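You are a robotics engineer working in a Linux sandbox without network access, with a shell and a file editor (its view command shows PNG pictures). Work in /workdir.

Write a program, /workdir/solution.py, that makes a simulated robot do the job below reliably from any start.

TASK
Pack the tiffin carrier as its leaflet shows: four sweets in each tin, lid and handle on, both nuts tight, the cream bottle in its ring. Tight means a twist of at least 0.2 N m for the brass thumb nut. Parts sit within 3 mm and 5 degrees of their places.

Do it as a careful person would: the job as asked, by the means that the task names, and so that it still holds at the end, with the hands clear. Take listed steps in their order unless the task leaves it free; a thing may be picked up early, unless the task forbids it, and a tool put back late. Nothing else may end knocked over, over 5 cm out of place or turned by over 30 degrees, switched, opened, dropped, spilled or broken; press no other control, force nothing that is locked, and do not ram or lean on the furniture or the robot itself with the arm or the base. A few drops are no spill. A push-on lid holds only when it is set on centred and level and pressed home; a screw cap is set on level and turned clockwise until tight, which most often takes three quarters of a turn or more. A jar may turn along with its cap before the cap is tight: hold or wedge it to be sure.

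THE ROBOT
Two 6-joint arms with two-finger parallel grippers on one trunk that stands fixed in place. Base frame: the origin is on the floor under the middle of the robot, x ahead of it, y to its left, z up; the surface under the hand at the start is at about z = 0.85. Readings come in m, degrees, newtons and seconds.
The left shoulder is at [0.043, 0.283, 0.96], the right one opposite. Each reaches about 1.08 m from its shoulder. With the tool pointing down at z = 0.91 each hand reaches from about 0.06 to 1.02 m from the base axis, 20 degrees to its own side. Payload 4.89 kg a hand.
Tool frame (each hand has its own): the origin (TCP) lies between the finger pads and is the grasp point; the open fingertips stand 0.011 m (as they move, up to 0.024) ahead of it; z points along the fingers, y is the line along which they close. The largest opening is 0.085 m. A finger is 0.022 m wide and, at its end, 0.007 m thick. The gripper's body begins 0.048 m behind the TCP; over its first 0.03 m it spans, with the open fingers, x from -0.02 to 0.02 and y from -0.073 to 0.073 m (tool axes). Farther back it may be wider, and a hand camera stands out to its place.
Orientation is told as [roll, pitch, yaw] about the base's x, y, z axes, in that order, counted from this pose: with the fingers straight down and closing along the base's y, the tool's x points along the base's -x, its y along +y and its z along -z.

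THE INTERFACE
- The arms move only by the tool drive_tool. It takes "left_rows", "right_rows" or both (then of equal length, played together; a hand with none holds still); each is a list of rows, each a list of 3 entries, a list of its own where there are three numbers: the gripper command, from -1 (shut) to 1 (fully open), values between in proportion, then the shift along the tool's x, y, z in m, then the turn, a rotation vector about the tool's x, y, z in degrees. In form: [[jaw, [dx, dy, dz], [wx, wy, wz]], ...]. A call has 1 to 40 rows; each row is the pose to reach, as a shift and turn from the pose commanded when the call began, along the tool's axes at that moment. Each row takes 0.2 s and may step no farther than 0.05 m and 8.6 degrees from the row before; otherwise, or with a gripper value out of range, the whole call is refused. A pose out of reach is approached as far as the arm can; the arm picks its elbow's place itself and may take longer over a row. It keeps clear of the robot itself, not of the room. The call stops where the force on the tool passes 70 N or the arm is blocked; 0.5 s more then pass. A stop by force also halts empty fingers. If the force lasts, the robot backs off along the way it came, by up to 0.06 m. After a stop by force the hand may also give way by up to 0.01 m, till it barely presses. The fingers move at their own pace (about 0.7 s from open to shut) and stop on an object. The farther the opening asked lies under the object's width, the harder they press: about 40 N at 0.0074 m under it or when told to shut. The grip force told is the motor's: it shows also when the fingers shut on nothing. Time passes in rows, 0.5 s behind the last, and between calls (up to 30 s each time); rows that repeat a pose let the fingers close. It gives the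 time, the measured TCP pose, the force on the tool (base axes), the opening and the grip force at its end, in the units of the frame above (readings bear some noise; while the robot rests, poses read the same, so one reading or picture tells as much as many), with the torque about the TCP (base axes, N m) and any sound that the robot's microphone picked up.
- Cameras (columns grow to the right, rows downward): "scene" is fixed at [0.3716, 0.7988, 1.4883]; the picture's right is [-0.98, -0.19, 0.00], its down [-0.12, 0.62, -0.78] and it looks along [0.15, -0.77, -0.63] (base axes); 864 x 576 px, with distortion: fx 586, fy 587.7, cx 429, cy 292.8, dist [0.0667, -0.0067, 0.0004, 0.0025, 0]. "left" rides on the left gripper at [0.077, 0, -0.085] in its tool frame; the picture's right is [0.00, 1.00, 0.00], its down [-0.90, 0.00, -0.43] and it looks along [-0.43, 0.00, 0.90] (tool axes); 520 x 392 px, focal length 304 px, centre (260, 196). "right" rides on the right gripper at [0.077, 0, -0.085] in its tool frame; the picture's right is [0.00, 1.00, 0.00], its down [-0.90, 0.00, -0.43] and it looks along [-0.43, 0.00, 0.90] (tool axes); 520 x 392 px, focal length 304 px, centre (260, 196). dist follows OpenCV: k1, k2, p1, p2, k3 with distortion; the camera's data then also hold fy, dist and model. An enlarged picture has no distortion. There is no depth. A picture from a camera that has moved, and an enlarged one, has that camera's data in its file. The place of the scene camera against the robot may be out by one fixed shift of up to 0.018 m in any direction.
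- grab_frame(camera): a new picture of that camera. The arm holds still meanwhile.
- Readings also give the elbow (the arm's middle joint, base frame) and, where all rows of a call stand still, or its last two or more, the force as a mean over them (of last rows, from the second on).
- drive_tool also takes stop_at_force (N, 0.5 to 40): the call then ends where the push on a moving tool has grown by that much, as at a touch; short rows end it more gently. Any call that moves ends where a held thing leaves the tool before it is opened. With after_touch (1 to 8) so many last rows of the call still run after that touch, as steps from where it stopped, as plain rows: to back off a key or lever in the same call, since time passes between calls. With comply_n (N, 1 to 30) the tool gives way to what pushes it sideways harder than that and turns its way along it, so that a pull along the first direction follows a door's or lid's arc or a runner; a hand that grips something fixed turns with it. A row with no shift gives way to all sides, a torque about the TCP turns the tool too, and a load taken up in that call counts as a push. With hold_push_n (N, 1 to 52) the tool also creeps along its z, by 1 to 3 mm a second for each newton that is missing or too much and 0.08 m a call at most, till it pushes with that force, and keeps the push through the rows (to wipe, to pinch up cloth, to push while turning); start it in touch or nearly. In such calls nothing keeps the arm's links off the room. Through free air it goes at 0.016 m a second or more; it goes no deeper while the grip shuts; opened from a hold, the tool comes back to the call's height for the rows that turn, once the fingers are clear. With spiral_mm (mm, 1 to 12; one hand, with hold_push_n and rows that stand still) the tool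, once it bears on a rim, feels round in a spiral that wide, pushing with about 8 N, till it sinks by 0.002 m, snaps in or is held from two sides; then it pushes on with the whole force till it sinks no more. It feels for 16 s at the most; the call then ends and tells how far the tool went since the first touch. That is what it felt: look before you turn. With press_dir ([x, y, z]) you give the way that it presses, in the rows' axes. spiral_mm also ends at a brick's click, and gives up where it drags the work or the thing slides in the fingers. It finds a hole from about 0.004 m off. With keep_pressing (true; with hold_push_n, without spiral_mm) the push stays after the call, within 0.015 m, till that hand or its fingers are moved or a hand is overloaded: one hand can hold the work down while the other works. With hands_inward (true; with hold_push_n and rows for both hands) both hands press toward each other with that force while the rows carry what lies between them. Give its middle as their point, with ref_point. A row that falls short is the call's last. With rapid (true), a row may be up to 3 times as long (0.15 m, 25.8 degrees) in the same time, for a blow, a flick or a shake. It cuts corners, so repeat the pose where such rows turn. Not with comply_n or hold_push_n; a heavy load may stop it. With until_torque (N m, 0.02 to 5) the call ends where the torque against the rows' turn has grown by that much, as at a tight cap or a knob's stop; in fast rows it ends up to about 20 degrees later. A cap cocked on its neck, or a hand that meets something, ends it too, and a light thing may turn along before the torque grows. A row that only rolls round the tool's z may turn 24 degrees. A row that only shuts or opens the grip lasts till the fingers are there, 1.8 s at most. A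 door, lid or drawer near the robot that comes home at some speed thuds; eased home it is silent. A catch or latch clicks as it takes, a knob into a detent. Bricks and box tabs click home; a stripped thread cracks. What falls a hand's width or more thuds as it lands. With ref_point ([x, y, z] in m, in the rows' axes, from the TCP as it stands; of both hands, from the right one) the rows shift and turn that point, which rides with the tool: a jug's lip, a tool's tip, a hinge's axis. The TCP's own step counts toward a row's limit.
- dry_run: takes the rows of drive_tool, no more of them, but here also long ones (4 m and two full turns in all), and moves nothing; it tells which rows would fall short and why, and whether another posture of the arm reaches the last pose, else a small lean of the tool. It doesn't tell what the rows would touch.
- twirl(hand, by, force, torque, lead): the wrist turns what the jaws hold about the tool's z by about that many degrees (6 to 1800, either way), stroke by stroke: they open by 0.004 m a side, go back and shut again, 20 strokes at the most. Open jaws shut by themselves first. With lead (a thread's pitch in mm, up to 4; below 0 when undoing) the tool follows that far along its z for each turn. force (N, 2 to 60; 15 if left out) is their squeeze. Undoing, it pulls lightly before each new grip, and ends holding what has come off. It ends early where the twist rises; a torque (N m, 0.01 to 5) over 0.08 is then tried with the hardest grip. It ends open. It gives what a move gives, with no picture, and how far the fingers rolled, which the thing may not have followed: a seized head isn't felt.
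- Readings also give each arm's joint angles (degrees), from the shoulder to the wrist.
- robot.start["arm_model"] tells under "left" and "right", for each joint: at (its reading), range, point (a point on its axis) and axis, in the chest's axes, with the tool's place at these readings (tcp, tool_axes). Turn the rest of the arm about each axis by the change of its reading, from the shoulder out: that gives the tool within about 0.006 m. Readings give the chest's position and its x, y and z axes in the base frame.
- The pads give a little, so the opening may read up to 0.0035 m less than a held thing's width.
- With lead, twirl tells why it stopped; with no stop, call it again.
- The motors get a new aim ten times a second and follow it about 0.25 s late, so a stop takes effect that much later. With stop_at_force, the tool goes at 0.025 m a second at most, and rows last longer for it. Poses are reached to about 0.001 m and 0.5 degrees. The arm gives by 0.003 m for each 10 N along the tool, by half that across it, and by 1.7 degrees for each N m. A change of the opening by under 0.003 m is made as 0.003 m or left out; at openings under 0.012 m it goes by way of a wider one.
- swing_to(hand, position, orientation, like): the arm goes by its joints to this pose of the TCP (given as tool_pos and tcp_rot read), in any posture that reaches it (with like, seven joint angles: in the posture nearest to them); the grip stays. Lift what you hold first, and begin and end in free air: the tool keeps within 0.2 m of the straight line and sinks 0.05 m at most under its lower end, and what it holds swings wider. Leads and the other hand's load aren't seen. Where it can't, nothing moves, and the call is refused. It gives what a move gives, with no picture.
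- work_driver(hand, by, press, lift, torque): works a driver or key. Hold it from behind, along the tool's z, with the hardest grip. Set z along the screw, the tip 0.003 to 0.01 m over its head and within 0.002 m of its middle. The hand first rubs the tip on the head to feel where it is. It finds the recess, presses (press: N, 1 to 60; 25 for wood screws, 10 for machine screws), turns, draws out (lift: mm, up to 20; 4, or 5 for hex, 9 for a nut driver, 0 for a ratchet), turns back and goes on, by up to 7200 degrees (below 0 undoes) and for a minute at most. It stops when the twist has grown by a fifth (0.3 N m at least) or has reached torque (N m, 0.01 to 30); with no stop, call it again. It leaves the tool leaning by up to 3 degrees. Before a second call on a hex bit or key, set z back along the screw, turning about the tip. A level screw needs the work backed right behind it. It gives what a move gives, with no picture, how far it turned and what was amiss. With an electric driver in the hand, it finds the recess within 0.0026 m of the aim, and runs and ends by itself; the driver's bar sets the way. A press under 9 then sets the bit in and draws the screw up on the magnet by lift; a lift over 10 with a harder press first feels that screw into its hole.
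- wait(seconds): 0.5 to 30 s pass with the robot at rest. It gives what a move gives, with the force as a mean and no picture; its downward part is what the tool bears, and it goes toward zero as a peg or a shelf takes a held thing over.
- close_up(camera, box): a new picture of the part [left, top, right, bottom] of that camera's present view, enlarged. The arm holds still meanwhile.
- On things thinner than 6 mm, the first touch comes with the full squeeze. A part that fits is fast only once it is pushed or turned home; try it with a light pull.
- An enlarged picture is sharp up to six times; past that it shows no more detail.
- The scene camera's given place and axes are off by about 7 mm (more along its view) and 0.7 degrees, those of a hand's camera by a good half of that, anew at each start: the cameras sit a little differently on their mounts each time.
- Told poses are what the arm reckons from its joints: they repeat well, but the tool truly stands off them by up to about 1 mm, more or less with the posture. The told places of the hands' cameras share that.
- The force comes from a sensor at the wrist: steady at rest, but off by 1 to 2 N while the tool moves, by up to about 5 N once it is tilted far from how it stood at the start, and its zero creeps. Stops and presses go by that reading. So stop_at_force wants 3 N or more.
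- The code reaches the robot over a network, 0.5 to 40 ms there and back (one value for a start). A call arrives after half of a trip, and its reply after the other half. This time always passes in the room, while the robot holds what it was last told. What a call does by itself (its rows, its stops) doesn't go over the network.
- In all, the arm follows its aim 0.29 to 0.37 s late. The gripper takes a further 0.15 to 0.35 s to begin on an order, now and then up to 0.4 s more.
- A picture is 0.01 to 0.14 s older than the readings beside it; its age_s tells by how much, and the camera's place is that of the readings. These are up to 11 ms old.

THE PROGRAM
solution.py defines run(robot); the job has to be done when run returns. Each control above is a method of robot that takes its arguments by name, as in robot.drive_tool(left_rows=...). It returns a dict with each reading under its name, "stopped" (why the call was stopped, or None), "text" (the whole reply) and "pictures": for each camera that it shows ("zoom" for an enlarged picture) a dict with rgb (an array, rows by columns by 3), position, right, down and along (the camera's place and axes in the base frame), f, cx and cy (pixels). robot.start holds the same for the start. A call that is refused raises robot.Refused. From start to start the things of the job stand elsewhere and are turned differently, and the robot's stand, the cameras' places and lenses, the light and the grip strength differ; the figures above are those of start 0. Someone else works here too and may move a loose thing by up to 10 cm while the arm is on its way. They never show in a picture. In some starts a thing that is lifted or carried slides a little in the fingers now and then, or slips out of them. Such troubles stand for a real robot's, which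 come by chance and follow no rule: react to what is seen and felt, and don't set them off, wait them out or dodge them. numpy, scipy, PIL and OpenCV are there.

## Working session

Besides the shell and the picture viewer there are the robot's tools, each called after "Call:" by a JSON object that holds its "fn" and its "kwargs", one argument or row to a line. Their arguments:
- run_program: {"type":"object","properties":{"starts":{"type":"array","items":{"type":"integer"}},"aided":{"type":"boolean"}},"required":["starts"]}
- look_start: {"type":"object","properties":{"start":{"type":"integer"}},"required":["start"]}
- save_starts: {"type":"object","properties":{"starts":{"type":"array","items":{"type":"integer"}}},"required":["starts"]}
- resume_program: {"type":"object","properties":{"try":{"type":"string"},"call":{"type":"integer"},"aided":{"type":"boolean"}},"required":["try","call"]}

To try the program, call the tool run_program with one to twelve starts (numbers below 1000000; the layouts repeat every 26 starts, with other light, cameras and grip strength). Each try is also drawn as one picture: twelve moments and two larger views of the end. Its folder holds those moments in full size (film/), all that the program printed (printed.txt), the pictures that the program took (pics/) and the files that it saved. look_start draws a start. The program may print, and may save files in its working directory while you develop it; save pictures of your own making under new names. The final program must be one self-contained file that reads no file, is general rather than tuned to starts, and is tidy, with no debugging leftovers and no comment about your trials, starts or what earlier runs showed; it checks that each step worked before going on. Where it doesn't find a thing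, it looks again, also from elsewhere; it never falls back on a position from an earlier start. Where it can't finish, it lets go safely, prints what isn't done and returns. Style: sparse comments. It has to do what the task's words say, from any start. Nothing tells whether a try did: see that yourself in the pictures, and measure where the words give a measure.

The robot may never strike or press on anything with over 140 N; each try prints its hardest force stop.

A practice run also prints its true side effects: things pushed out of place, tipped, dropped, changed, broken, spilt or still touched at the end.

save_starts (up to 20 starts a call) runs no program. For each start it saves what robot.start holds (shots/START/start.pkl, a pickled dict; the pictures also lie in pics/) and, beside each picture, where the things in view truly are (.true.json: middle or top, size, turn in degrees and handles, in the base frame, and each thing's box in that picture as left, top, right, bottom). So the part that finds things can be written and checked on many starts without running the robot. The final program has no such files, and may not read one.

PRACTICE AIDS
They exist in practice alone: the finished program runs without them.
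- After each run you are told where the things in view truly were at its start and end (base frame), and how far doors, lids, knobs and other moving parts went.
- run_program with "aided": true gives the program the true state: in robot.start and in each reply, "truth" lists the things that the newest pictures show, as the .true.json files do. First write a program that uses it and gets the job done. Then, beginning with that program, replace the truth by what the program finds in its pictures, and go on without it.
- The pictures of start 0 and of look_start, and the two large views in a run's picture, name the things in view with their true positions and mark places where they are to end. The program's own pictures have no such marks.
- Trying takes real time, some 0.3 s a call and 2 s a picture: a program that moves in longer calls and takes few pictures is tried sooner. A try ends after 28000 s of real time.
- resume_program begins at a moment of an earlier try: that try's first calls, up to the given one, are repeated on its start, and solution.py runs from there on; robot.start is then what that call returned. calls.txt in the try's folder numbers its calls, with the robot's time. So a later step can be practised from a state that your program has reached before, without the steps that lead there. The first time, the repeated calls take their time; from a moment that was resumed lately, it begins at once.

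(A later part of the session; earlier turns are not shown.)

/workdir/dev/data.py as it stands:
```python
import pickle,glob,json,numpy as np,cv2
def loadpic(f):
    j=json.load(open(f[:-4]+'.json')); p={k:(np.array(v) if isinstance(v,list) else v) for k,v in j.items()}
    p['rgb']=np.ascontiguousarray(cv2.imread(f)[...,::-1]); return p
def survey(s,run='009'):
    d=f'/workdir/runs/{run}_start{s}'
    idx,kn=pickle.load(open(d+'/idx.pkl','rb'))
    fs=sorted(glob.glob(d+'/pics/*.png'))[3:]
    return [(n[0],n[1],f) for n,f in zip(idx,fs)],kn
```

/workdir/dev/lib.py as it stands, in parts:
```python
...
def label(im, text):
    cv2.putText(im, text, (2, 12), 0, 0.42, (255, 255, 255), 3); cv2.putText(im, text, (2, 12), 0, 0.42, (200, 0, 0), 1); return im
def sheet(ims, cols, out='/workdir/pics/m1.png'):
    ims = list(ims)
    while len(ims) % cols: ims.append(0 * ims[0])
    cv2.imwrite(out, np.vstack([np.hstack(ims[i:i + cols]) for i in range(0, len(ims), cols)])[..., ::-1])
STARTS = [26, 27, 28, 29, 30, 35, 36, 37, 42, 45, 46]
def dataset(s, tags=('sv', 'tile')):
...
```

```bash
cd /workdir; cat src/20_vision.py
```

```text
# ---------------------------------------------------------------- pictures

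def fingertip(opening):
    return np.interp(opening / MM, [5, 20, 36, 45, 60, 85], [24, 23.8, 22.7, 21.5, 18.9, 10.6]) * MM


def gripper_boxes(opening):
    """The hand as boxes (x0, x1, y0, y1, z0, z1) in the tool frame: first the fingers, then the rest."""
    h, tip = opening / MM / 2, fingertip(opening) / MM
    finger = [(-11, 11, h, h + 7, tip - 38, tip), (-8, 8, h, h + 14, tip - 45, tip - 8),
              (-19.5, 19.5, h + 3, h + 21, tip - 62, tip - 37), (-14, 14, h + 3, h + 36, tip - 62, tip - 41),
              (-14, 14, h + 3, min(60 + h / 3, 74), -90, tip - 60)]
    mirrored = [(a, b, -d, -c, e, f) for a, b, c, d, e, f in finger]
    body = [(-20, 20, -42, 42, -110, -48), (-38, 38, -38, 38, -200, -98), (-55, -29, -17, 17, -118, -82),
            (38, 96, -14, 14, -125, -82)]
    return np.array(finger + mirrored + body) * MM


class View:
    """A picture from a hand camera, with the camera's mounting error corrected."""

    def __init__(self, picture, fix, opening):
        u, _, vt = np.linalg.svd(np.column_stack([picture['right'], picture['down'], picture['along']]))
        self.told = Pose(picture['position'], u @ vt)
        self.rgb, self.focal = np.ascontiguousarray(picture['rgb']), picture['f']
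        self.centre = vec(picture['cx'], picture['cy']) - 0.5
        self.correct(fix)
        self.cache = {}
        self.clear = np.zeros(self.rgb.shape[:2], np.uint8)
        self.clear[3:-3, 3:-3] = 1
        tool = self.told @ MOUNT.inverse()
        for box in gripper_boxes(opening)[:10]:
            corners = np.array(list(itertools.product(*(box.reshape(3, 2) + [-MM, MM]))))
            outline = cv2.convexHull(np.clip(self.project(tool(corners)), -9000, 9000).astype(np.int32))
            cv2.fillConvexPoly(self.clear, outline, 0)

    def correct(self, fix):
        self.camera = self.told @ correction(fix)

    def project(self, points):
        d = self.camera.local(points)
        return self.centre + self.focal * d[..., :2] / np.maximum(d[..., 2:], 0.01)

    def scale(self, point):
        """Pixels to the metre at this point."""
        return self.focal / max(self.camera.local(point)[2], 0.01)

    def sample(self, image, pixels, border=cv2.BORDER_CONSTANT):
        flat = pixels.reshape(-1, 2).astype(np.float32)
        padded = np.zeros((-(-len(flat) // 1024) * 1024 or 1024, 2), np.float32)
        padded[:len(flat)] = flat
        values = cv2.remap(image, padded.reshape(-1, 1024, 2), None, cv2.INTER_LINEAR, borderMode=border)
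        return values.reshape(len(padded), -1)[:len(flat)].reshape(pixels.shape[:-1] + image.shape[2:])

    def sees(self, points):
        return self.sample(self.clear, self.project(points)) > 0

    def patch(self, point, radius):
        """The part of the picture around a point, at two pixels to the millimetre."""
        zoom, size = 2 / MM / self.scale(point), int(4 * radius / MM)
        shift = size / 2 - zoom * self.project(point)
        warp = np.c_[zoom * np.eye(2), shift]
        part = copy.copy(self)
        smooth = cv2.GaussianBlur(self.rgb, (0, 0), 0.4 / zoom) if zoom < 0.8 else self.rgb
        part.rgb = cv2.warpAffine(smooth, warp, (size, size), flags=cv2.INTER_CUBIC, borderMode=cv2.BORDER_REPLICATE)
        part.clear = cv2.warpAffine(self.clear, warp, (size, size), flags=cv2.INTER_NEAREST)
        part.focal, part.centre, part.cache = self.focal * zoom, self.centre * zoom + shift, {}
        return part

    def cue(self, name):
        if name not in self.cache:
            rgb = self.rgb.astype(np.float32)
            r, g, b = np.moveaxis(rgb, 2, 0)
            level = rgb.mean(2) + 20
            if name == 'any':
                image = np.dstack([0.7 * np.log(level), (r - g) / level, ((r + g) / 2 - b) / level])
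            else:
                image = {'blue': (b - r) / level - 0.5 * np.log(level), 'gold': ((r + g) / 2 - b) / level,
                         'steel': (b - r) / level, 'dark': -np.log(level)}[name][..., None]
            self.cache[name] = image
        return self.cache[name]

    def colours(self):
        """Hue (degrees), saturation and brightness."""
        if 'hsv' not in self.cache:
            self.cache['hsv'] = cv2.cvtColor(cv2.GaussianBlur(self.rgb, (0, 0), 1).astype(np.float32) / 255, cv2.COLOR_RGB2HSV)
        return self.cache['hsv']


def edge_field(image, blur, faint):
    """Edge directions as doubled-angle vectors: of length near one on a crisp edge, zero on plain ground and soft shadows."""
    def gradient(sigma):
        smooth = cv2.GaussianBlur(image, (0, 0), sigma)
        return np.array([cv2.Sobel(smooth, cv2.CV_32F, *order, scale=blur / 8) for order in ((1, 0), (0, 1))])

    fine, broad = gradient(blur), gradient(4 * blur)
    crisp = np.clip(1.3 - 1.3 * (fine * broad).sum((0, 3)) / ((fine * fine).sum((0, 3)) + 1e-9), 0, 1)
    gx, gy = fine * crisp[..., None]
    xx, yy, xy = (gx * gx).sum(2), (gy * gy).sum(2), (gx * gy).sum(2)
    return np.dstack([yy - xx, -2 * xy]) / (xx + yy + faint ** 2)[..., None]


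def doubled(direction):
    x, y = np.moveaxis(unit(direction), -1, 0)
    return np.stack([x * x - y * y, 2 * x * y], -1)


def find_edges(view, pixels, normal, cue, reach):
    """The offset along the normal to the best edge near each pixel, and how strong that edge is."""
    blur = max(1.0, reach / 8)
    margin = int(2 * blur) + 1
    steps = np.arange(-int(reach) - margin, int(reach) + margin + 1)
    sideways = normal[:, ::-1] * [1, -1] * 1.5 * blur
    grid = (pixels[:, None, None] + steps[:, None, None] * normal[:, None, None]
            + vec(-1, 0, 1)[:, None] * sideways[:, None, None])
    slope = np.zeros(grid.shape[:2])
    for k in np.unique(cue):
        profile = view.sample(view.cue(EDGE_CUES[k]), grid[cue == k], cv2.BORDER_REPLICATE).mean(2)
        fall = -blur * gaussian_filter1d(profile, blur, axis=1, order=1, mode='nearest')
        slope[cue == k] = fall[..., 0] if k else norm(fall)
    peak = (slope >= np.roll(slope, 1, 1)) & (slope >= np.roll(slope, -1, 1)) & (abs(steps) <= reach)
    merit = np.sqrt(np.maximum(slope, 0)) * np.exp(-0.5 * (steps / reach) ** 2) * peak
    best = np.clip(merit.argmax(1), 1, len(steps) - 2)
    before, at, after = (slope[np.arange(len(best)), best + d] for d in (-1, 0, 1))
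    offset = steps[best] + np.clip(0.5 * (before - after) / np.minimum(before - 2 * at + after, -1e-9), -1, 1)
    return offset, at * (merit.max(1) > 0)


def observe(shape, pose, view, reach):
    """Pairs the shape's visible edge points with edges of the picture."""
    points, tangent, normal, cue, shown = shape.edges(pose.local(view.camera.p))
    shown = shown & view.sees(pose(points))
    points, tangent, normal, cue = (a[shown] for a in (points, tangent, normal, cue))
    pixels = view.project(pose(points))
    across = unit(view.project(pose(points + 1e-4 * tangent)) - pixels)[:, ::-1] * [1, -1]
    across *= np.where((across * (view.project(pose(points + 1e-4 * normal)) - pixels)).sum(1) < 0, -1, 1)[:, None]
    offset, strength = find_edges(view, pixels, across, cue, max(reach * view.scale(pose.p), 2.0))
    return points, pixels + offset[:, None] * across, across, strength > 0.012


def misfit(pose, view, points, found, across):
    """Edge errors in metres, and how they change with the pose and with the camera's mounting."""
    world = pose(points)
    d = view.camera.local(world)
    error = ((view.project(world) - found) * across).sum(1) * d[:, 2] / view.focal
    pull = np.column_stack([across, -(across * d[:, :2]).sum(1) / d[:, 2]])
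    push = pull @ view.camera.R.T
    return error, np.hstack([push, np.cross(world - pose.p, push), -pull, -np.cross(d, pull)])


def fit(shape, start, views, slack, reaches=(4, 2, 1), fix=None):
    """Fits a shape to edges in several views. slack: the doubt about start (mm and degrees, base axes).

    Returns the pose and the share of its edges that were met. A camera correction, if given, is refined in place."""
    doubt = np.r_[np.array(slack[:3]) * MM, np.radians(slack[3:]), [5 * MM] * 3, [0.012] * 3]
    size = 6 if fix is None else 12
    x = np.zeros(12)
    if fix is not None:
        x[6:] = fix
    pose, share = start, 0.0
    for reach in np.array(reaches) * MM:
        seen = [observe(shape, pose, view, reach) for view in views]
        good = np.concatenate([s[3] for s in seen])
        if good.sum() < 8:
            return pose, 0.0
        grain = np.concatenate([np.full(len(s[0]), 1 / view.scale(pose.p)) for s, view in zip(seen, views)])
        for _ in range(4):
            error, slope = map(np.concatenate, zip(*(misfit(pose, view, *s[:3]) for s, view in zip(seen, views))))
            width = np.maximum(reach / 4, 0.6 * grain)
            weight = good / (width ** 2 + error ** 2) / 6
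            J = slope[:, :size] * doubt[:size]
            x[:size] -= doubt[:size] * np.linalg.solve(J.T @ (J * weight[:, None]) + np.eye(size),
                                                       J.T @ (weight * error) + x[:size] / doubt[:size])
            pose = Pose(start.p + x[:3], Rotation.from_rotvec(x[3:6]).as_matrix() @ start.R)
            if fix is not None:
                fix[:] = x[6:]
                for view in views:
                    view.correct(fix)
        share = np.mean(good & (abs(error) < np.maximum(reach / 2, grain)))
    return pose, share


# ---------------------------------------------------------------- the table from above

CELL = 2 * MM
GRID = np.stack(np.meshgrid(np.arange(0.16, 1.0, CELL), np.arange(-0.7, 0.7, CELL), [0.0]), -1)[:, :, 0]


def from_above(view, image, z):
    pixels = view.project(GRID + z * UP)
    return view.sample(image, pixels, cv2.BORDER_REPLICATE), view.sample(view.clear, pixels)


def mean_map(maps):
    total = sum(image * clear[..., None] for image, clear in maps)
    return (total / np.maximum(sum(clear for _, clear in maps), 1)[..., None]).astype(np.float32)


class Map:
    """Several views laid over each other at a chosen height."""

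    def __init__(self, views):
        self.views, self.levels = views, {}

    def edges(self, z):
        if z not in self.levels:
            maps = [from_above(view, view.cue('any'), z) for view in self.views]
            fields = [(edge_field(image, 0.7, 0.03), cv2.erode(clear, np.ones((5, 5)))) for image, clear in maps]
            self.levels[z] = cv2.GaussianBlur(mean_map(fields), (0, 0), 0.8)
        return self.levels[z]

    def colour(self, test, z):
        maps = [from_above(view, test(view.colours()).astype(np.float32), z) for view in self.views]
        return mean_map([(image[..., None], clear) for image, clear in maps])[..., 0]

    def match(self, shape, yaws):
        """For every cell, how well the shape fits there at its best yaw, and that yaw."""
        points, tangent = shape.edges(10 * UP)[:2]
        levels = np.round(points[:, 2] / (8 * MM))
        half = int(norm(points[:, :2]).max() / CELL) + 2
        scores = np.zeros((len(yaws),) + GRID.shape[:2], np.float32)
        for score, yaw in zip(scores, yaws):
            cells = np.round(points @ spin(yaw).T / CELL).astype(int) + half
            for level in np.unique(levels):
                at = levels == level
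                field = self.edges(round(BOARD + points[at, 2].mean(), 3))
                kernel = np.zeros((2 * half + 1, 2 * half + 1, 2), np.float32)
                np.add.at(kernel, (cells[at, 1], cells[at, 0]), doubled((tangent[at] @ spin(yaw).T)[:, :2]) / len(points))
                score += sum(cv2.filter2D(field[..., c], -1, kernel[..., c]) for c in (0, 1))
        return scores.max(0), np.array(yaws)[scores.argmax(0)]


def tint(low, high, pale, strong=1.01, dark=0.08):
    """A test for pixels whose hue lies from low to high and whose saturation lies from pale to strong."""
    return lambda hsv: (((hsv[..., 0] - low) % 360 <= high - low) & (hsv[..., 1] >= pale) & (hsv[..., 1] < strong)
                        & (hsv[..., 2] > dark))


WOOD = tint(20, 48, 0.27, dark=0.2)
BLUE = tint(180, 250, 0.15)
PURPLE = tint(250, 320, 0.25)
GREEN = tint(62, 150, 0.35)
RED = tint(-20, 12, 0.45)
AMBER = tint(22, 56, 0.42)
BRASS = tint(30, 70, 0.45, dark=0.02)
WHITE = tint(0, 360, 0, 0.33, 0.33)
GREY = tint(0, 360, 0, 0.4, 0)


def peaks(score, spacing, least):
    """Cells of local best scores, the best first."""
    rows, columns = np.nonzero((score == maximum_filter(score, int(spacing / CELL))) & (score > least))
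    return sorted(zip(rows, columns), key=lambda cell: -score[cell])


class Board:
    """The wooden board; its middle and axes are those of pose."""

    def __init__(self, scene):
        wood = (scene.colour(WOOD, BOARD) > 0.4).astype(np.float32)
        size = np.round(2 * BOARD_HALF / CELL).astype(int)
        cover = cv2.boxFilter(wood, -1, (size[0], size[1]), borderType=cv2.BORDER_CONSTANT)
        if cover.max() < 0.35:
            raise Trouble('the board was not seen')
        start = Pose(GRID[np.unravel_index(cover.argmax(), cover.shape)] + BOARD * UP)
        self.pose, _ = fit(BOARD_EDGE, start, scene.views, (15, 15, 0.01, 0.01, 0.01, 3), (25, 12, 5))

    def inset(self, points):
        """How far inside the board's edge the points lie."""
        return (BOARD_HALF - abs(self.pose.local(points)[..., :2])).min(-1)

    def outward(self, point):
        """The way out over the nearest edge."""
        local = self.pose.local(point)[:2]
        k = np.argmin(BOARD_HALF - abs(local))
        return self.pose.R[:, k] * np.sign(local[k])

    def stances(self, spot):
        """Ways in which a small part may rest near this spot: its axis, the ground's height and how likely that is."""
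        inset, out = self.inset(spot), self.outward(spot)
        for ground, possible in ((BOARD, inset > -15 * MM), (TABLE, inset < 15 * MM)):
            for axis, odds in STANCES if possible else ():
                leans_on_edge = ground == TABLE and inset > -32 * MM and unit(axis * [1, 1, 0]) @ out > 0.8
                yield axis, ground, max(odds, 0.95 * leans_on_edge)


# ---------------------------------------------------------------- small parts

def metal(hsv):
    return GREY(hsv) | WOOD(hsv)


SMALL = {
    'coconut pudding': (PUDDING, [GREEN, GREEN, GREEN, WHITE]),
    'golden yolk sweet': (SWEET, [WHITE, WHITE, AMBER, AMBER]),
    'flower dumpling': (SWEET, [GREY, metal, PURPLE, PURPLE]),
    'thumb nut': (NUT, [BRASS] * 5),
    'cream bottle': (BOTTLE, [WHITE, WHITE, WHITE, RED, RED]),
}
STANCES = [(turn(heading(yaw) * tilt) @ UP, odds)
           for tilt, step, odds in ((0, 360, 1), (24, 30, 0.65), (48, 30, 0.65), (86, 15, 0.9), (180, 360, 0.6))
           for yaw in range(0, 360, step)]


class Thing:
    def __init__(self, kind, pose, score):
        self.kind, self.pose, self.score = kind, pose, score


def likeness(kind, pose, patches, shifts, blur):
    """How much the pictures look like this part, by edges and colours, for each shift of its pose."""
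    shape, paints = SMALL[kind]
    edges, faces = np.zeros((2, len(shifts))), np.zeros((len(paints), 2, len(shifts)))
    for view in patches:
        eye = pose.local(view.camera.p)
        offsets = (view.project(pose.p + shifts) - view.project(pose.p))[:, None]
        points, tangent, _, _, shown = shape.edges(eye)
        pixels = view.project(pose(points[shown]))
        along = doubled(view.project(pose(points[shown] + 1e-4 * tangent[shown])) - pixels)
        if blur not in view.cache:
            field = cv2.GaussianBlur(edge_field(view.cue('any'), 1.0, 0.02), (0, 0), 2 * blur)
            view.cache[blur] = np.dstack([field * view.clear[..., None], view.clear.astype(np.float32)])
        found = view.sample(view.cache[blur], pixels + offsets)
        edges += (found[..., :2] * along).sum((1, 2)), found[..., 2].sum(1) * 0.7 + 15
        for total, test, points, area in zip(faces, paints, *shape.skin(eye)):
            if test not in view.cache:
                view.cache[test] = np.dstack([test(view.colours()) * view.clear, view.clear]).astype(np.float32)
            if area.any():
                pixels = view.project(pose(points[area > 0]))
                total += (area[area > 0] @ view.sample(view.cache[test], pixels + offsets)).T
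    weight = np.sqrt(faces[:, 1]) + 1e-9
    return edges[0] / edges[1] * (faces[:, 0] / weight).sum(0) / weight.sum(0)


def identify(spot, views, stances, kinds=SMALL, reach=10 * MM):
    """The small part, and its pose, that best explains what the views show near a spot."""
    steps = np.arange(-reach, reach + 1e-6, 2 * MM)
    shifts = np.array([(x, y, 0) for x in steps for y in steps])
    stances = list(stances)
    found = []
    for kind in kinds:
        shape, paints = SMALL[kind]
        middle = vec(*spot[:2], stances[0][1] + shape.height / 2)
        patches = [view.patch(middle, norm(shape.profile).max() + reach + 14 * MM) for view in views if view.sees(middle)]
        if not any((paints[-2](view.colours()) * view.clear).sum() > 20 for view in patches):
            continue
        guesses = []
        for axis, ground, odds in stances:
            pose = Pose([*spot[:2], ground + shape.depth(axis)], turn(lean_of(axis)))
            score = likeness(kind, pose, patches, shifts, 1.0)
            guesses.append((odds * score.max(), odds, pose.shifted(shifts[score.argmax()])))
        for _, odds, guess in sorted(guesses, key=lambda guess: -guess[0])[:4]:
            sway = 0.5 if odds == 1 else 8
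            pose, _ = fit(shape, guess, patches, (2, 2, 0.7, sway, sway, sway), (2.5, 1.5))
            found.append(Thing(kind, pose, odds * likeness(kind, pose, patches, np.zeros((1, 3)), 0.5)[0]))
    return max(found, key=lambda thing: thing.score, default=Thing(None, Pose(spot), 0))
```

```bash
cd /workdir; cat src/30_arm.py dev/exp_survey.py dev/lib.py
```

```text
# ---------------------------------------------------------------- arms

class Arm:
    def __init__(self, robot, side):
        self.robot, self.side = robot, side
        self.sign = 1 if side == 'left' else -1
        self.base = vec(*robot.start['chest position']) + robot.start['arm_model'][side]['point'][0]
        self.focal = robot.start['pictures'][side]['f']
        self.fix = np.zeros(6)
        self.read(robot.start)
        self.aim = self.pose
        self.opening = 85 * MM

    def read(self, reply):
        def get(name):
            return np.array(reply[f'{self.side}_{name}'], float)
        if f'{self.side}_tool_pos' in reply:
            self.pose = Pose(get('tool_pos'), Rotation.from_euler('xyz', get('tcp_rot'), degrees=True).as_matrix() @ DOWN)
            self.force, self.torque = get('force'), get('ft_torque')
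            self.width, self.squeeze = float(get('grip_width')), float(get('finger_force'))
        return reply

    def azimuth(self, pose):
        reach = (pose.backed(0.242).p - self.base)[:2]
        return bearing(reach) - np.degrees(np.arcsin(min(0.133 / norm(reach), 1)))

    def wrist(self, pose):
        """The middles of the two wrist joints and of the forearm's end."""
        across = heading(self.azimuth(pose) + 90)
        outer = pose.backed(0.242).p
        inner = outer - 0.1 * unit(np.cross(pose.axis, across))
        return np.array([outer, inner, inner - 0.133 * across])

    def stretch(self, pose):
        """The share of the arm's length that this pose needs."""
        return norm(self.wrist(pose)[2] - self.base) / 0.817

    def reaches(self, *poses):
        return all(0.3 < self.stretch(q) < 0.985 and abs(self.wrist_turn(q)) < 165 for q in poses)

    def wrist_turn(self, pose):
        return wrap(yaw_and_lean(pose.R)[0] - self.azimuth(pose))

    def vantage(self, target, eye, yaw=0, aside=(0, 0), lowest=OVER_RODS):
        """A tool pose whose camera looks at the target from eye, or from as near to it as the arm reaches."""
        sight = unit(tool_axes(yaw) @ CAMERA_AXES @ vec(*aside, 1))
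        for back in np.arange(0, 0.5, 0.01):
            point = eye + back * unit((self.base - eye) * [1, 1, 0])
            point[2] = max(eye[2] - back, min(eye[2], lowest + 0.09))
            R = turn_onto(sight, unit(target - point)) @ tool_axes(yaw)
            pose = Pose(point - R @ CAMERA_AT, R)
            pose = pose.at_height(max(pose.p[2], lowest))
            if self.reaches(pose):
                return pose
        raise Trouble('a view is out of reach')

    def path(self, goals, step):
        """Poses through the goals; the tool turns the way round that the wrist allows."""
        poses, a = [], self.aim
        for b in goals:
            ends = [np.r_[q.p, self.azimuth(q) + self.wrist_turn(q), yaw_and_lean(q.R)[1]] for q in (a, b)]
            way = ends[1] - ends[0]
            count = int(max(norm(way[:3]) / step, np.hypot(way[3], norm(way[4:])) / 7.5)) + 1
            for s in ends[0] + np.arange(1, count + 1)[:, None] / count * way:
                poses.append(Pose(s[:3], tool_axes(s[3], s[4:])))
            poses.append(b)
            a = b
        return poses

    def rows(self, poses):
        jaw = float(np.clip(self.opening / 0.0425 - 1, -1, 1))
        return [[jaw, self.aim.local(q.p).tolist(), turn_vector(self.aim.R.T @ q.R).tolist()] for q in poses]

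    def track(self, goal, free):
        """Rows count from the commanded pose, which is not told: follow it, and let the readings pull on it."""
        distance, angle = goal.gap(self.pose)
        share = 1 if distance > 8 * MM or angle > 3 else 0.3 if free else 0
        self.aim = Pose(goal.p + share * (self.pose.p - goal.p),
                        goal.R @ turn(share * turn_vector(goal.R.T @ self.pose.R)))

    def move(self, *goals, opening=None, step=0.045, free=True, **options):
        if opening is not None:
            self.opening = opening
        return drive({self: self.path(goals, step)}, free, **options)

    def grip(self, opening):
        self.opening = opening
        drive({self: [self.aim] * 3}, free=False)

    def rest(self, seconds=0.5):
        self.read(self.robot.wait(seconds=seconds))

    def look(self, box=None):
        if box is None:
            picture = self.robot.grab_frame(camera=self.side)['pictures'][self.side]
        else:
            picture = self.robot.close_up(camera=self.side, box=[int(round(v)) for v in box])['pictures']['zoom']
        return View(picture, self.fix, self.width)

    def look_at(self, point, radius):
        """An enlarged picture of what lies within radius of the point."""
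        d = (self.pose @ MOUNT @ correction(self.fix)).local(point)
        half = PICTURE / 2 * np.clip(radius / max(d[2], 0.01) * self.focal / (PICTURE[1] / 2), 1 / 6, 1)
        middle = np.clip(PICTURE / 2 + self.focal * d[:2] / max(d[2], 0.01), half, PICTURE - half)
        return self.look(np.r_[middle - half, middle + half])


def drive(paths, free=True, **options):
    """Plays the arms' paths together. Returns why the motion was stopped, or None."""
    length = max(map(len, paths.values()))
    paths = {arm: path + path[-1:] * (length - len(path)) for arm, path in paths.items()}
    robot = next(iter(paths)).robot
    while length:
        count = min(length, 40)
        while any(arm.aim.gap(q)[1] > 150 for arm, path in paths.items() for q in path[:count]):
            count -= 1
        reply = robot.drive_tool(**{arm.side + '_rows': arm.rows(path[:count]) for arm, path in paths.items()}, **options)
        for arm, path in paths.items():
            arm.read(reply)
            arm.track(arm.pose if reply['stopped'] else path[count - 1], free)
            del path[:count]
        if reply['stopped']:
            return reply['stopped']
        length -= count
    return None

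import pickle
def run(robot):
    arms = [Arm(robot, 'left'), Arm(robot, 'right')]
    log = []; known = {}; tag = ['first']
    def note(r):
        for t in (r['truth'] if isinstance(r['truth'], list) else r['truth']['things']):
            known.setdefault((t['name'], tuple(t['centre'])), dict(t, first=len(log)))['last'] = len(log)
        return r
    note(robot.start)
    for nm in ('grab_frame', 'close_up'):
        def wrapf(f):
            def g(**k):
                r = note(f(**k)); log.append((tag[0], k['camera'])); return r
            return g
        setattr(robot, nm, wrapf(getattr(robot, nm)))
    drive({a: a.path([a.vantage(vec(0.54, 0.22 * a.sign, BOARD), vec(0.42, 0.22 * a.sign, 1.40))], 0.045) for a in arms})
    m = Map([a.look() for a in arms]); board = Board(m.colour(WOOD, BOARD))
    sc, yw = m.match(TIN, range(0, 180, 10)); sc[board.inset(GRID) < -0.1] = 0
    tins = [Pose(GRID[c] + BOARD * UP, spin(yw[c])) for c in peaks(sc, 0.1, 0.2)[:3]]
    out = {}
    arms[1].move(Pose([0.4, -0.47, 1.15], DOWN))
    for a in arms:
        tin = min(tins, key=lambda t: norm(t.p - board.pose(vec(0, 0.2 * a.sign, 0))))
        X = tin.p + 0.03 * UP; tag[0] = 'cal'; views = []
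        for yaw, back, z, aside in ((0, 0.08, 0.40, (-0.4 * a.sign, -0.25)), (-75, 0.06, 0.31, (0, 0)), (-60, 0.13, 0.27, (-0.3, -0.2)), (0, 0.05, 0.28, (0, 0)),
                                    (0, 0.24, 0.25, (0, 0)), (60, 0.13, 0.27, (0.3, -0.2)), (75, 0.06, 0.31, (0, 0))):
            g = a.vantage(X, X - back * heading(yaw) + z * UP, yaw, aside); a.move(g)
            if g.gap(a.pose)[0] > 0.002: print('short', yaw, back, g.gap(a.pose))
            views.append(a.look_at(X, 0.085))
        tin, _ = fit(Outline(TIN_RIM), tin, views, (10, 10, 3, 2, 2, 0.01), (12, 6, 3), a.fix)
        tin, share = fit(TIN, tin, views, (3, 3, 3, 2, 2, 10), (4, 2, 1, 0.6), a.fix)
        print(a.side, (tin.p * 1e3).round(1), round(share, 2), (a.fix[:3] * 1e3).round(1), np.degrees(a.fix[3:]).round(2))
        out[a.side] = a.fix.copy()
        for k, (x, xt, y) in enumerate(((-0.16, -0.07, 0.08), (0.05, 0.11, 0.08), (0.05, 0.11, 0.36), (-0.16, -0.07, 0.36))):
            g = a.vantage(board.pose(vec(xt, y * a.sign, 0)), board.pose(vec(x, y * a.sign, 0.38))); a.move(g)
            if g.gap(a.pose)[0] > 0.002: print('short sv', k, g.gap(a.pose))
            tag[0] = f'sv{k}'; a.look(); tag[0] = f'tile{k}'
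            for i in range(3):
                for j in range(3): a.look([160 * j, 120 * i, 160 * j + 200, 120 * i + 151])
        a.move(Pose([0.4, 0.47 * a.sign, 1.15], DOWN))
    pickle.dump((log, list(known.values()), out), open('idx.pkl', 'wb'))
import glob, os, sys, json, pickle, time
_src = ''.join(open(f).read() for f in sorted(glob.glob('/workdir/src/*.py')))
open('/tmp/sol_mod.py', 'w').write(_src)
sys.path.insert(0, '/tmp')
from sol_mod import *
import sol_mod as S
from data import loadpic, survey
np.set_printoptions(precision=2, suppress=True, linewidth=200)
def overlay(view, items, scale=1, mask=True):
    im = cv2.resize(view.rgb, None, fx=scale, fy=scale, interpolation=cv2.INTER_CUBIC if scale > 1 else cv2.INTER_AREA)
    if mask:
        c = cv2.resize(view.clear, im.shape[1::-1], interpolation=cv2.INTER_NEAREST)
        im[cv2.morphologyEx(c, cv2.MORPH_GRADIENT, np.ones((2, 2))) > 0] = (0, 255, 255)
    for shape, pose in items:
        P, T, N, cue, shown = shape.edges(pose.local(view.camera.p))
        for u in view.project(pose(P[shown])):
            if abs(u).max() < 3000: cv2.circle(im, tuple(np.round(((u + .5) * scale - .5) * 16).astype(int)), 16, (255, 0, 0), -1, cv2.LINE_AA, 4)
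    return im
def label(im, text):
    cv2.putText(im, text, (2, 12), 0, 0.42, (255, 255, 255), 3); cv2.putText(im, text, (2, 12), 0, 0.42, (200, 0, 0), 1); return im
def sheet(ims, cols, out='/workdir/pics/m1.png'):
    ims = list(ims)
    while len(ims) % cols: ims.append(0 * ims[0])
    cv2.imwrite(out, np.vstack([np.hstack(ims[i:i + cols]) for i in range(0, len(ims), cols)])[..., ::-1])
STARTS = [26, 27, 28, 29, 30, 35, 36, 37, 42, 45, 46]
def dataset(s, tags=('sv', 'tile')):
    d = glob.glob(f'/workdir/runs/01[23]_start{s}')[0]
    log, known, fix = pickle.load(open(d + '/idx.pkl', 'rb'))
    fs = sorted(glob.glob(d + '/pics/*.png'))[3:]
    out = {t: [] for t in tags}
    for (tag, side), f in zip(log, fs):
        t = tag.rstrip('0123')
        if t in out:
            v = View(loadpic(f), fix[side], .085); v.side = side; out[t].append(v)
    return out, known
```

```bash
cd /workdir; cat dev/t4.py; echo ------; cat dev/t6.py; echo ------; cat dev/t7.py; echo -----; cat dev/t9.py; cat dev/data.py; cat dev/mont.py
```

```text
from lib import *
res={}
for s in STARTS:
    D,kn=dataset(s); t=time.time()
    m=Map(D['sv']); b=Board(m.colour(WOOD,BOARD))
    out=f'{s} {b.pose.p[:2]*1e3} {b.pose.yaw:.1f} {b.half*1e3}'
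    free=b.inset(GRID)>-0.12; items=[]
    for name,shape,yaws,n in (('tin',TIN,range(0,180,10),3),('lid',LID,range(0,180,10),1),('frame',FRAME,range(60,121,5),1),('handle',HANDLE,range(0,180,4),1)):
        sc,yw=m.match(shape,list(yaws)); sc*=free
        pk=peaks(sc,0.12,0.0)[:n+1]
        out+=f' | {name} '+' '.join('%.2f'%sc[c] for c in pk)
        for c in pk[:n]:
            p=Pose(GRID[c]+BOARD*UP,spin(yw[c])); free&=norm(GRID-GRID[c])>0.07
            vs=[v for v in D['tile'] if v.sees(p(shape.table[:,:3])).mean()>0.4]
            p,sh=fit(shape,p,vs,(4,4,3,3,3,5),(5,2.5,1.2)); out+=' (%.2f z%.1f t%.1f)'%(sh,p.p[2]*1e3-858,tilt_of(p.axis))
            items.append((name,p))
    res[s]=(b,items)
    print(out,'%.0fs'%(time.time()-t))
pickle.dump(res,open('large.pkl','wb'))
print(sorted({(t['name'],tuple(t['size'])) for t in kn}))
------
from lib import *
res=pickle.load(open('large.pkl','rb'))
RING=Outline(circle((0,0,15),14,24),circle((0,0,17),16.5,24))
CAP=Outline(circle((0,0,70),10.25,24))
out={}
for s in STARTS:
    D,kn=dataset(s,('sv',)); t=time.time()
    m=Map(D['sv']); b=Board(m)
    free=b.inset(GRID)>-0.12
    free&=abs(b.pose.local(GRID)[...,0])<0.235
    for name,p in res[s][1]:
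        L=p.local(GRID+BOARD*UP)
        free&=(norm(L[...,:2])>0.068) if name!='handle' else (abs(L[...,0])>0.085)|(abs(L[...,1])>0.018)
        if name=='frame': free&=norm(L[...,:2]-[0,.0923])>0.025
        free&=norm(abs(L[...,:2])-[0.075,0])>0.016
    sc=m.match(RING,[0])[0]*free
    pk=peaks(sc,0.045,0.04)
    tr=[np.array(t['centre']) for t in kn if 'tiffin' not in t['name']]
    hit=[min(norm(GRID[c][:2]-x[:2]) for x in tr) for c in pk]
    print(s,b.pose.p[:2]*1e3,'%.1f'%b.pose.yaw,len(tr),len(pk),' '.join(('%.0f'%(sc[c]*100))+('*%.0f'%(h*1e3) if h<0.014 else '') for c,h in zip(pk[:30],hit)))
    out[s]=(b,[GRID[c] for c in pk[:30]])
    if s==27:
        cv2.imwrite('../pics/m2.png',cv2.resize(np.clip(sc.T*600,0,255).astype(np.uint8)[50:320,80:620],None,fx=2,fy=2))
pickle.dump(out,open('cands.pkl','wb'))
------
from lib import *
from multiprocessing import Pool
C=pickle.load(open('cands.pkl','rb'))
def work(s):
    D,kn=dataset(s,('tile',)); b,cs=C[s]; t=time.time(); lines=[]; ims=[]; ok=[]; fp=[]
    tr=[t_ for t_ in kn if 'tiffin' not in t_['name']]
    for c in cs[:22]:
        X=c+(BOARD+0.012)*UP
        vs=[v for v in D['tile'] if v.sees(X+np.array([[.015,0,0],[-.015,0,0],[0,.015,0],[0,-.015,0]])).all()]
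        vs=sorted(vs,key=lambda v:norm(v.camera.p-X))[:6]
        th=identify(X,vs,b.stances(X))
        T=min(tr,key=lambda t:norm(np.array(t['centre'])[:2]-c[:2])); e=(th.pose.p-T['centre'])*1e3
        bad=False
        if norm(np.array(T['centre'])[:2]-c[:2])<0.014:
            bad=th.kind!=T['name'] or norm(e)>2.5 or abs(tilt_of(th.pose.axis)-T['tilt'])>8
            if bad: lines.append(f"   {s} BAD {T['name']} tilt {T['tilt']} -> {th.kind} {th.score:.2f} tilt {tilt_of(th.pose.axis):.0f} err {e} nv {len(vs)}")
            else: ok.append(th.score)
        else:
            fp.append('%s%.2f/%.0f'%(str(th.kind)[:3],th.score,tilt_of(th.pose.axis))); bad=th.score>0.22 and not(th.kind in('thumb nut','cream bottle') and tilt_of(th.pose.axis)<5 and th.score>.5)
        if bad and vs:
            for v in (vs+vs)[:2]: ims.append(label(overlay(v.patch(X,0.04),[(SMALL[th.kind][0],th.pose)],1,False),f'{s} {th.kind[:4]} {th.score:.2f} {tilt_of(th.pose.axis):.0f}'))
    print(s,'ok',len(ok),'min %.2f med %.2f'%(min(ok),np.median(ok)),'other',' '.join(fp),'%.0fs'%(time.time()-t)); print(*lines,sep='\n',end='\n' if lines else '',flush=True)
    return ims
if __name__=='__main__':
    ss=[int(a) for a in sys.argv[1:]] or STARTS
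    with Pool(2) as p: ims=sum(p.map(work,ss,1),[])
    sheet(ims[:72],12)
-----
from lib import *
C=pickle.load(open('cands.pkl','rb'))
import collections
out={}
for s in STARTS:
    D,kn=dataset(s,('tile',)); b,cs=C[s]; things=[]
    for c in cs[:16]:
        X=c+(BOARD+0.012)*UP
        vs=sorted([v for v in D['tile'] if v.sees(X+np.array([[.015,0,0],[-.015,0,0],[0,.015,0],[0,-.015,0]])).all()],key=lambda v:norm(v.camera.p-X))[:6]
        tr=[t for t in kn if norm(np.array(t['centre'])[:2]-c[:2])<0.014]
        if tr and tr[0]['name']!='golden yolk sweet': continue
        th=identify(X,vs,b.stances(X),[tr[0]['name']] if tr else ['thumb nut'])
        if th.score>(0.3 if tr else 0.5): things.append((th,vs))
    acc=collections.defaultdict(list)
    for th,vs in things:
        for v in vs:
            p=v.patch(th.pose.p,0.04); hsv=p.colours()
            for k,(pts,area) in enumerate(zip(*SMALL[th.kind][0].skin(th.pose.local(v.camera.p)))):
                m=area>0.3*SMALL[th.kind][0].samples[2][k]
                if m.any(): acc[v.side,th.kind[:4],k].append(p.sample(hsv,p.project(th.pose(pts[m]))))
            ring=np.array([heading(a)*0.032 for a in range(0,360,10)])+[*th.pose.p[:2],BOARD]; ring=ring[(b.inset(ring)>0.005)&p.sees(ring)]
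            if len(ring): acc[v.side,'wood',0].append(p.sample(hsv,p.project(ring)))
    for side in('left','right'):
        line=f'{s}{side[0]}'
        for key in (('wood',0),('gold',1),('gold',3),('thum',2),('thum',3),('thum',4)):
            a=acc.get((side,)+key)
            if a: a=np.vstack(a); q=np.percentile(a,[15,85],axis=0); line+=f' |{key[0][0]}{key[1]} h{q[0,0]:.0f}-{q[1,0]:.0f} s{q[0,1]*100:.0f}-{q[1,1]*100:.0f}'
        print(line)
import pickle,glob,json,numpy as np,cv2
def loadpic(f):
    j=json.load(open(f[:-4]+'.json')); p={k:(np.array(v) if isinstance(v,list) else v) for k,v in j.items()}
    p['rgb']=np.ascontiguousarray(cv2.imread(f)[...,::-1]); return p
def survey(s,run='009'):
    d=f'/workdir/runs/{run}_start{s}'
    idx,kn=pickle.load(open(d+'/idx.pkl','rb'))
    fs=sorted(glob.glob(d+'/pics/*.png'))[3:]
    return [(n[0],n[1],f) for n,f in zip(idx,fs)],kn
import sys,pickle,numpy as np
from PIL import Image, ImageDraw
def load(f):
    if f.endswith('.pkl'): return Image.fromarray(pickle.load(open(f,'rb'))['rgb'])
    return Image.open(f).convert('RGB')
def mont(out,files,cols=3,scale=1.0):
    ims=[load(f) for f in files]
    w=int(ims[0].width*scale);h=int(ims[0].height*scale)
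    rows=(len(ims)+cols-1)//cols
    M=Image.new('RGB',(w*cols,h*rows))
    for i,im in enumerate(ims):
        im=im.resize((w,h),Image.LANCZOS)
        ImageDraw.Draw(im).text((3,3),files[i].split('/')[-1],fill=(255,0,0))
        M.paste(im,((i%cols)*w,(i//cols)*h))
    M.save(out)
if __name__=='__main__':
    mont(sys.argv[1],sys.argv[4:],int(sys.argv[2]),float(sys.argv[3]))
```

View /workdir/start0/pics/000_scene.png

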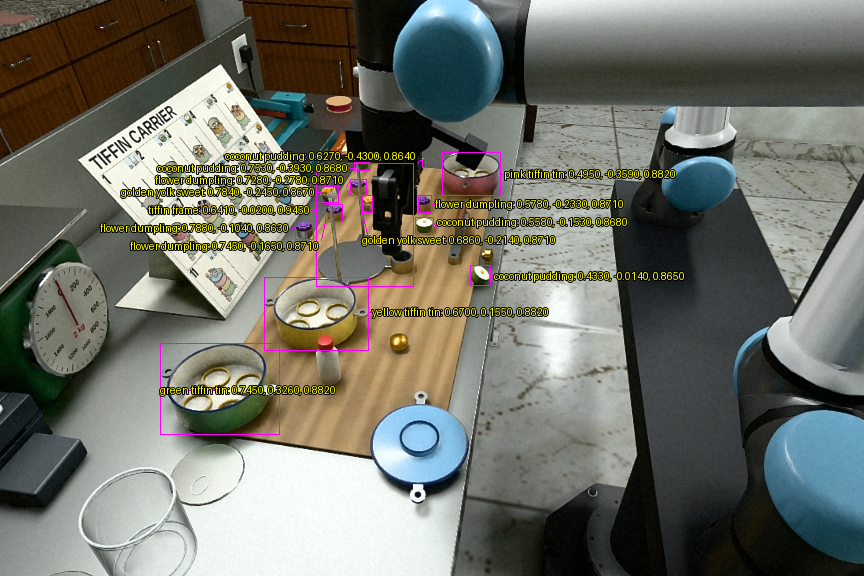

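```bash
cd /workdir; ls shots | head -40 | tr '\n' ' '; ls runs/013_start27/pics | head -30 | tr '\n' ' '; cat > dev/t10.py <<'E'
from lib import *
ims=[]
for s in STARTS[:9]:
    D,kn=dataset(s,('sv',))
    v=D['sv'][1]
    ims.append(label(v.rgb.copy(),str(s)))
sheet(ims,3)
E
cd dev; python3 t10.py
```

```text
0 1 10 11 12 13 14 15 16 17 18 19 2 20 21 22 23 24 25 3 4 5 6 7 8 9 000_left.json 000_left.png 000_right.json 000_right.png 000_scene.json 000_scene.png 002_left.json 002_left.png 003_right.json 003_right.png 007_zoom.json 007_zoom.png 009_zoom.json 009_zoom.png 012_zoom.json 012_zoom.png 014_zoom.json 014_zoom.png 016_zoom.json 016_zoom.png 019_zoom.json 019_zoom.png 021_zoom.json 021_zoom.png 024_left.json 024_left.png 025_zoom.json 025_zoom.png 026_zoom.json 026_zoom.png 
```

View /workdir/pics/m1.png

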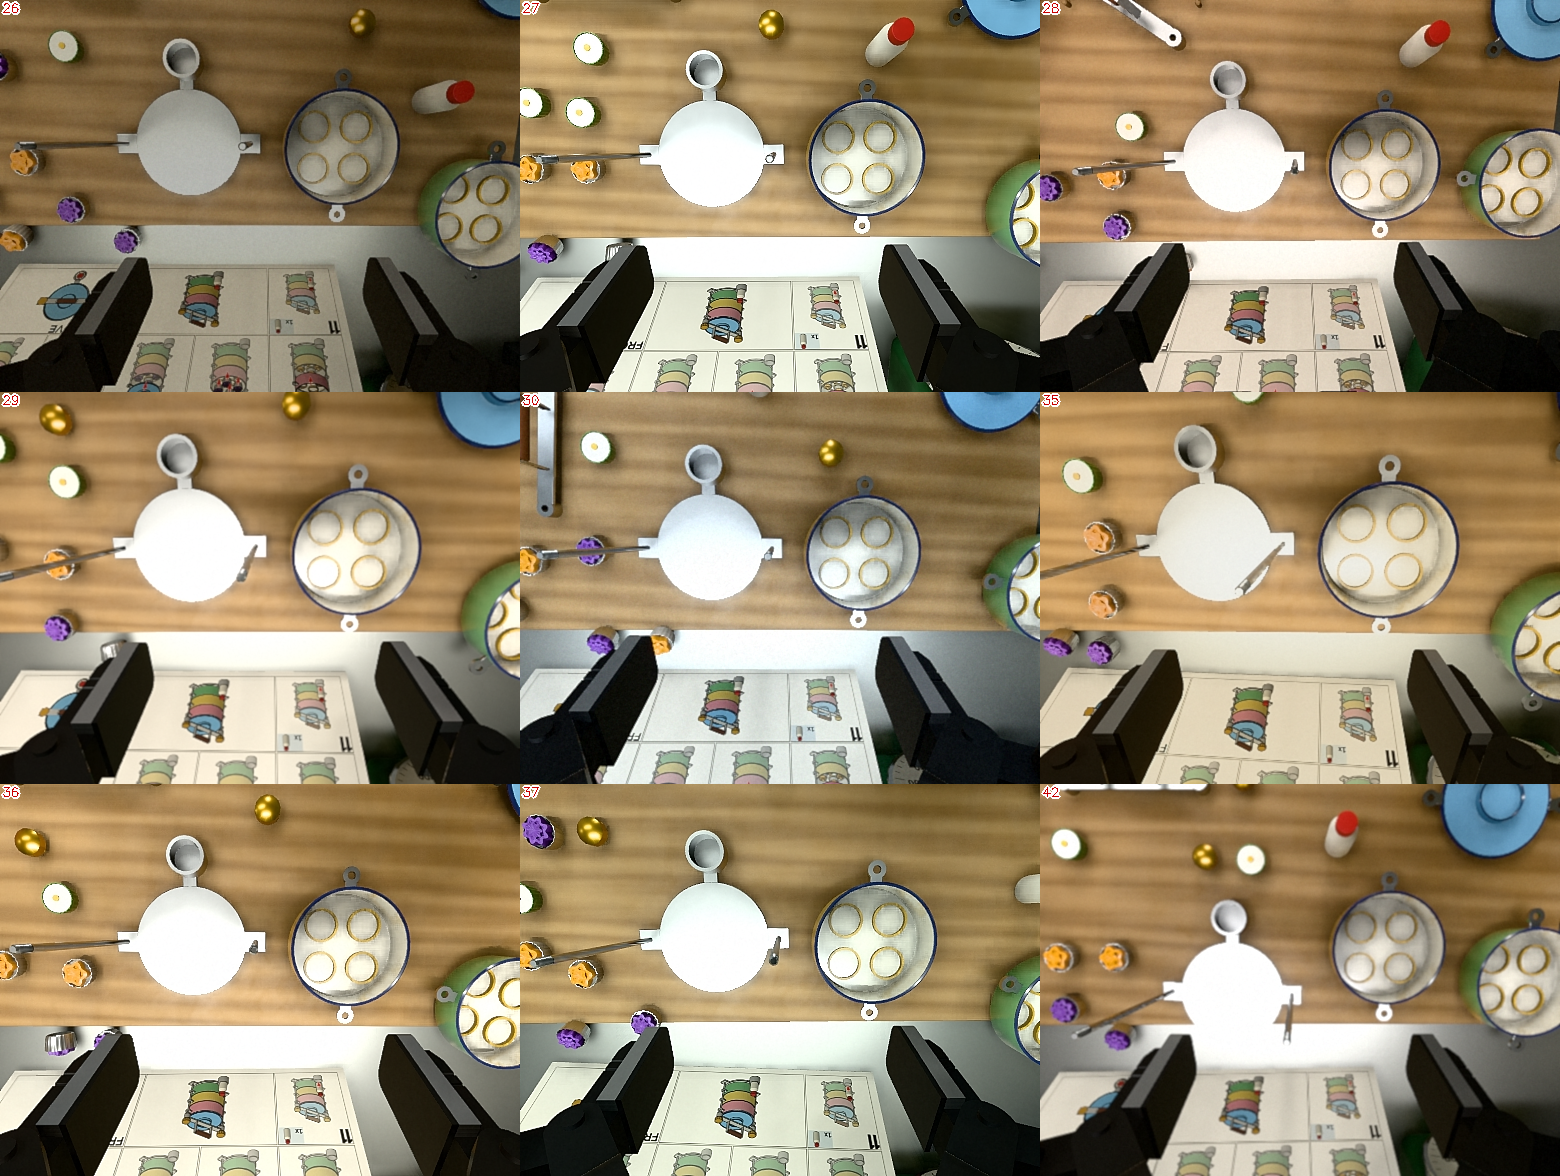

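```bash
cd /workdir; ls -la pics | head -30; ls runs/003_start0 runs/003_start0/pics | head -60 | tr '\n' ' '; cat start0/pics/000_scene.json | head -30; cat shots/0/pics/000_scene.true.json | head -c 1500
```

```text
total 28088
drwxr-xr-x 2 agent agent    4096 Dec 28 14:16 .
drwxr-xr-x 8 agent agent    4096 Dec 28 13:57 ..
-rw-r--r-- 1 agent agent 4265536 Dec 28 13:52 a.png
-rw-r--r-- 1 agent agent 2138732 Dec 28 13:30 b.png
-rw-r--r-- 1 agent agent 4654845 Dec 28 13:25 m0.png
-rw-r--r-- 1 agent agent 2771288 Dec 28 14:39 m1.png
-rw-r--r-- 1 agent agent 4574698 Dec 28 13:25 m12.png
-rw-r--r-- 1 agent agent 4441833 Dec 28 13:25 m18.png
-rw-r--r-- 1 agent agent  114947 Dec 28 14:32 m2.png
-rw-r--r-- 1 agent agent 1485643 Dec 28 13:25 m24.png
-rw-r--r-- 1 agent agent 4286575 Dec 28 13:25 m6.png
runs/003_start0: calls.txt film film.png frame.pkl framez.pkl handle.pkl leaf.pkl leafz0.pkl leafz1.pkl leafz2.pkl lid.pkl nut.pkl pics pink.pkl printed.txt solution.py  runs/003_start0/pics: 000_left.json 000_left.png 000_right.json 000_right.png 000_scene.json 000_scene.png 003_right.json 003_right.png 004_zoom.json 004_zoom.png 005_zoom.json 005_zoom.png 006_zoom.json 006_zoom.png 009_right.json 009_right.png 010_zoom.json 010_zoom.png 012_right.json 012_right.png 014_right.json 014_right.png 017_left.json 017_left.png 019_left.json 019_left.png {"position": [0.3716, 0.7988, 1.4883], "right": [-0.9822, -0.1879, 0.0], "down": [-0.1177, 0.6151, -0.7796], "along": [0.1465, -0.7657, -0.6263], "f": 586.0, "cx": 429.0, "cy": 292.8, "fy": 587.7, "dist": [0.0667, -0.0067, 0.0004, 0.0025, 0], "model": "radial", "age_s": 0.092}{"time_s": 0.0, "things": [{"name": "tiffin frame", "centre": [0.641, -0.02, 0.945], "size": [0.174, 0.176, 0.175], "yaw": -90.0, "tilt": 0, "foot_top_z": [0.858,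 1.033], "box": [316, 163, 413, 286]}, {"name": "green tiffin tin", "centre": [0.745, 0.326, 0.882], "size": [0.168, 0.124, 0.048], "yaw": -3.0, "tilt": 0, "foot_top_z": [0.858, 0.906], "box": [160, 343, 279, 434]}, {"name": "coconut pudding", "centre": [0.753, -0.393, 0.868], "size": [0.033, 0.033, 0.02], "yaw": 162.0, "tilt": 0, "foot_top_z": [0.858, 0.878], "box": [354, 162, 369, 170]}, {"name": "coconut pudding", "centre": [0.627, -0.43, 0.864], "size": [0.033, 0.033, 0.02], "yaw": 136.0, "tilt": 25, "foot_top_z": [0.846, 0.883], "box": [422, 159, 425, 167]}, {"name": "coconut pudding", "centre": [0.558, -0.153, 0.868], "size": [0.033, 0.033, 0.02], "yaw": 10.0, "tilt": 0, "foot_top_z": [0.858, 0.878], "box": [415, 217, 433, 233]}, {"name": "coconut pudding", "centre": [0.433, -0.014, 0.865], "size": [0.033, 0.033, 0.02], "yaw": -98.0, "tilt": 31, "foot_top_z": [0.847, 0.884], "box": [470, 265, 490, 285]}, {"name": "yellow tiffin tin", "centre": [0.67, 0.155, 0.882], "size": [0.168, 0.124, 0.048], "yaw": 0.0, "tilt": 0, "foot_top_z": [0.858, 0.906], "box": [264, 277, 368, 350]}, {"name": "golden yolk sweet", "centre": [0.681, -0.363, 0.871], "size": [0.033, 0.033, 0.026], "yaw": 90.0, "tilt": 0, "foot_top_z": [0.858, 0.884]}, {"name": "golden yolk sweet", "centre": [0.656, -0.291, 0.871], "size": [0.033, 0.033, 0
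```

```bash
cd /workdir/runs/003_start0; python3 ../../dev/mont.py ../../pics/m1.png 2 1.4 leaf.pkl leafz0.pkl leafz1.pkl leafz2.pkl
```

```text
(no output)
```

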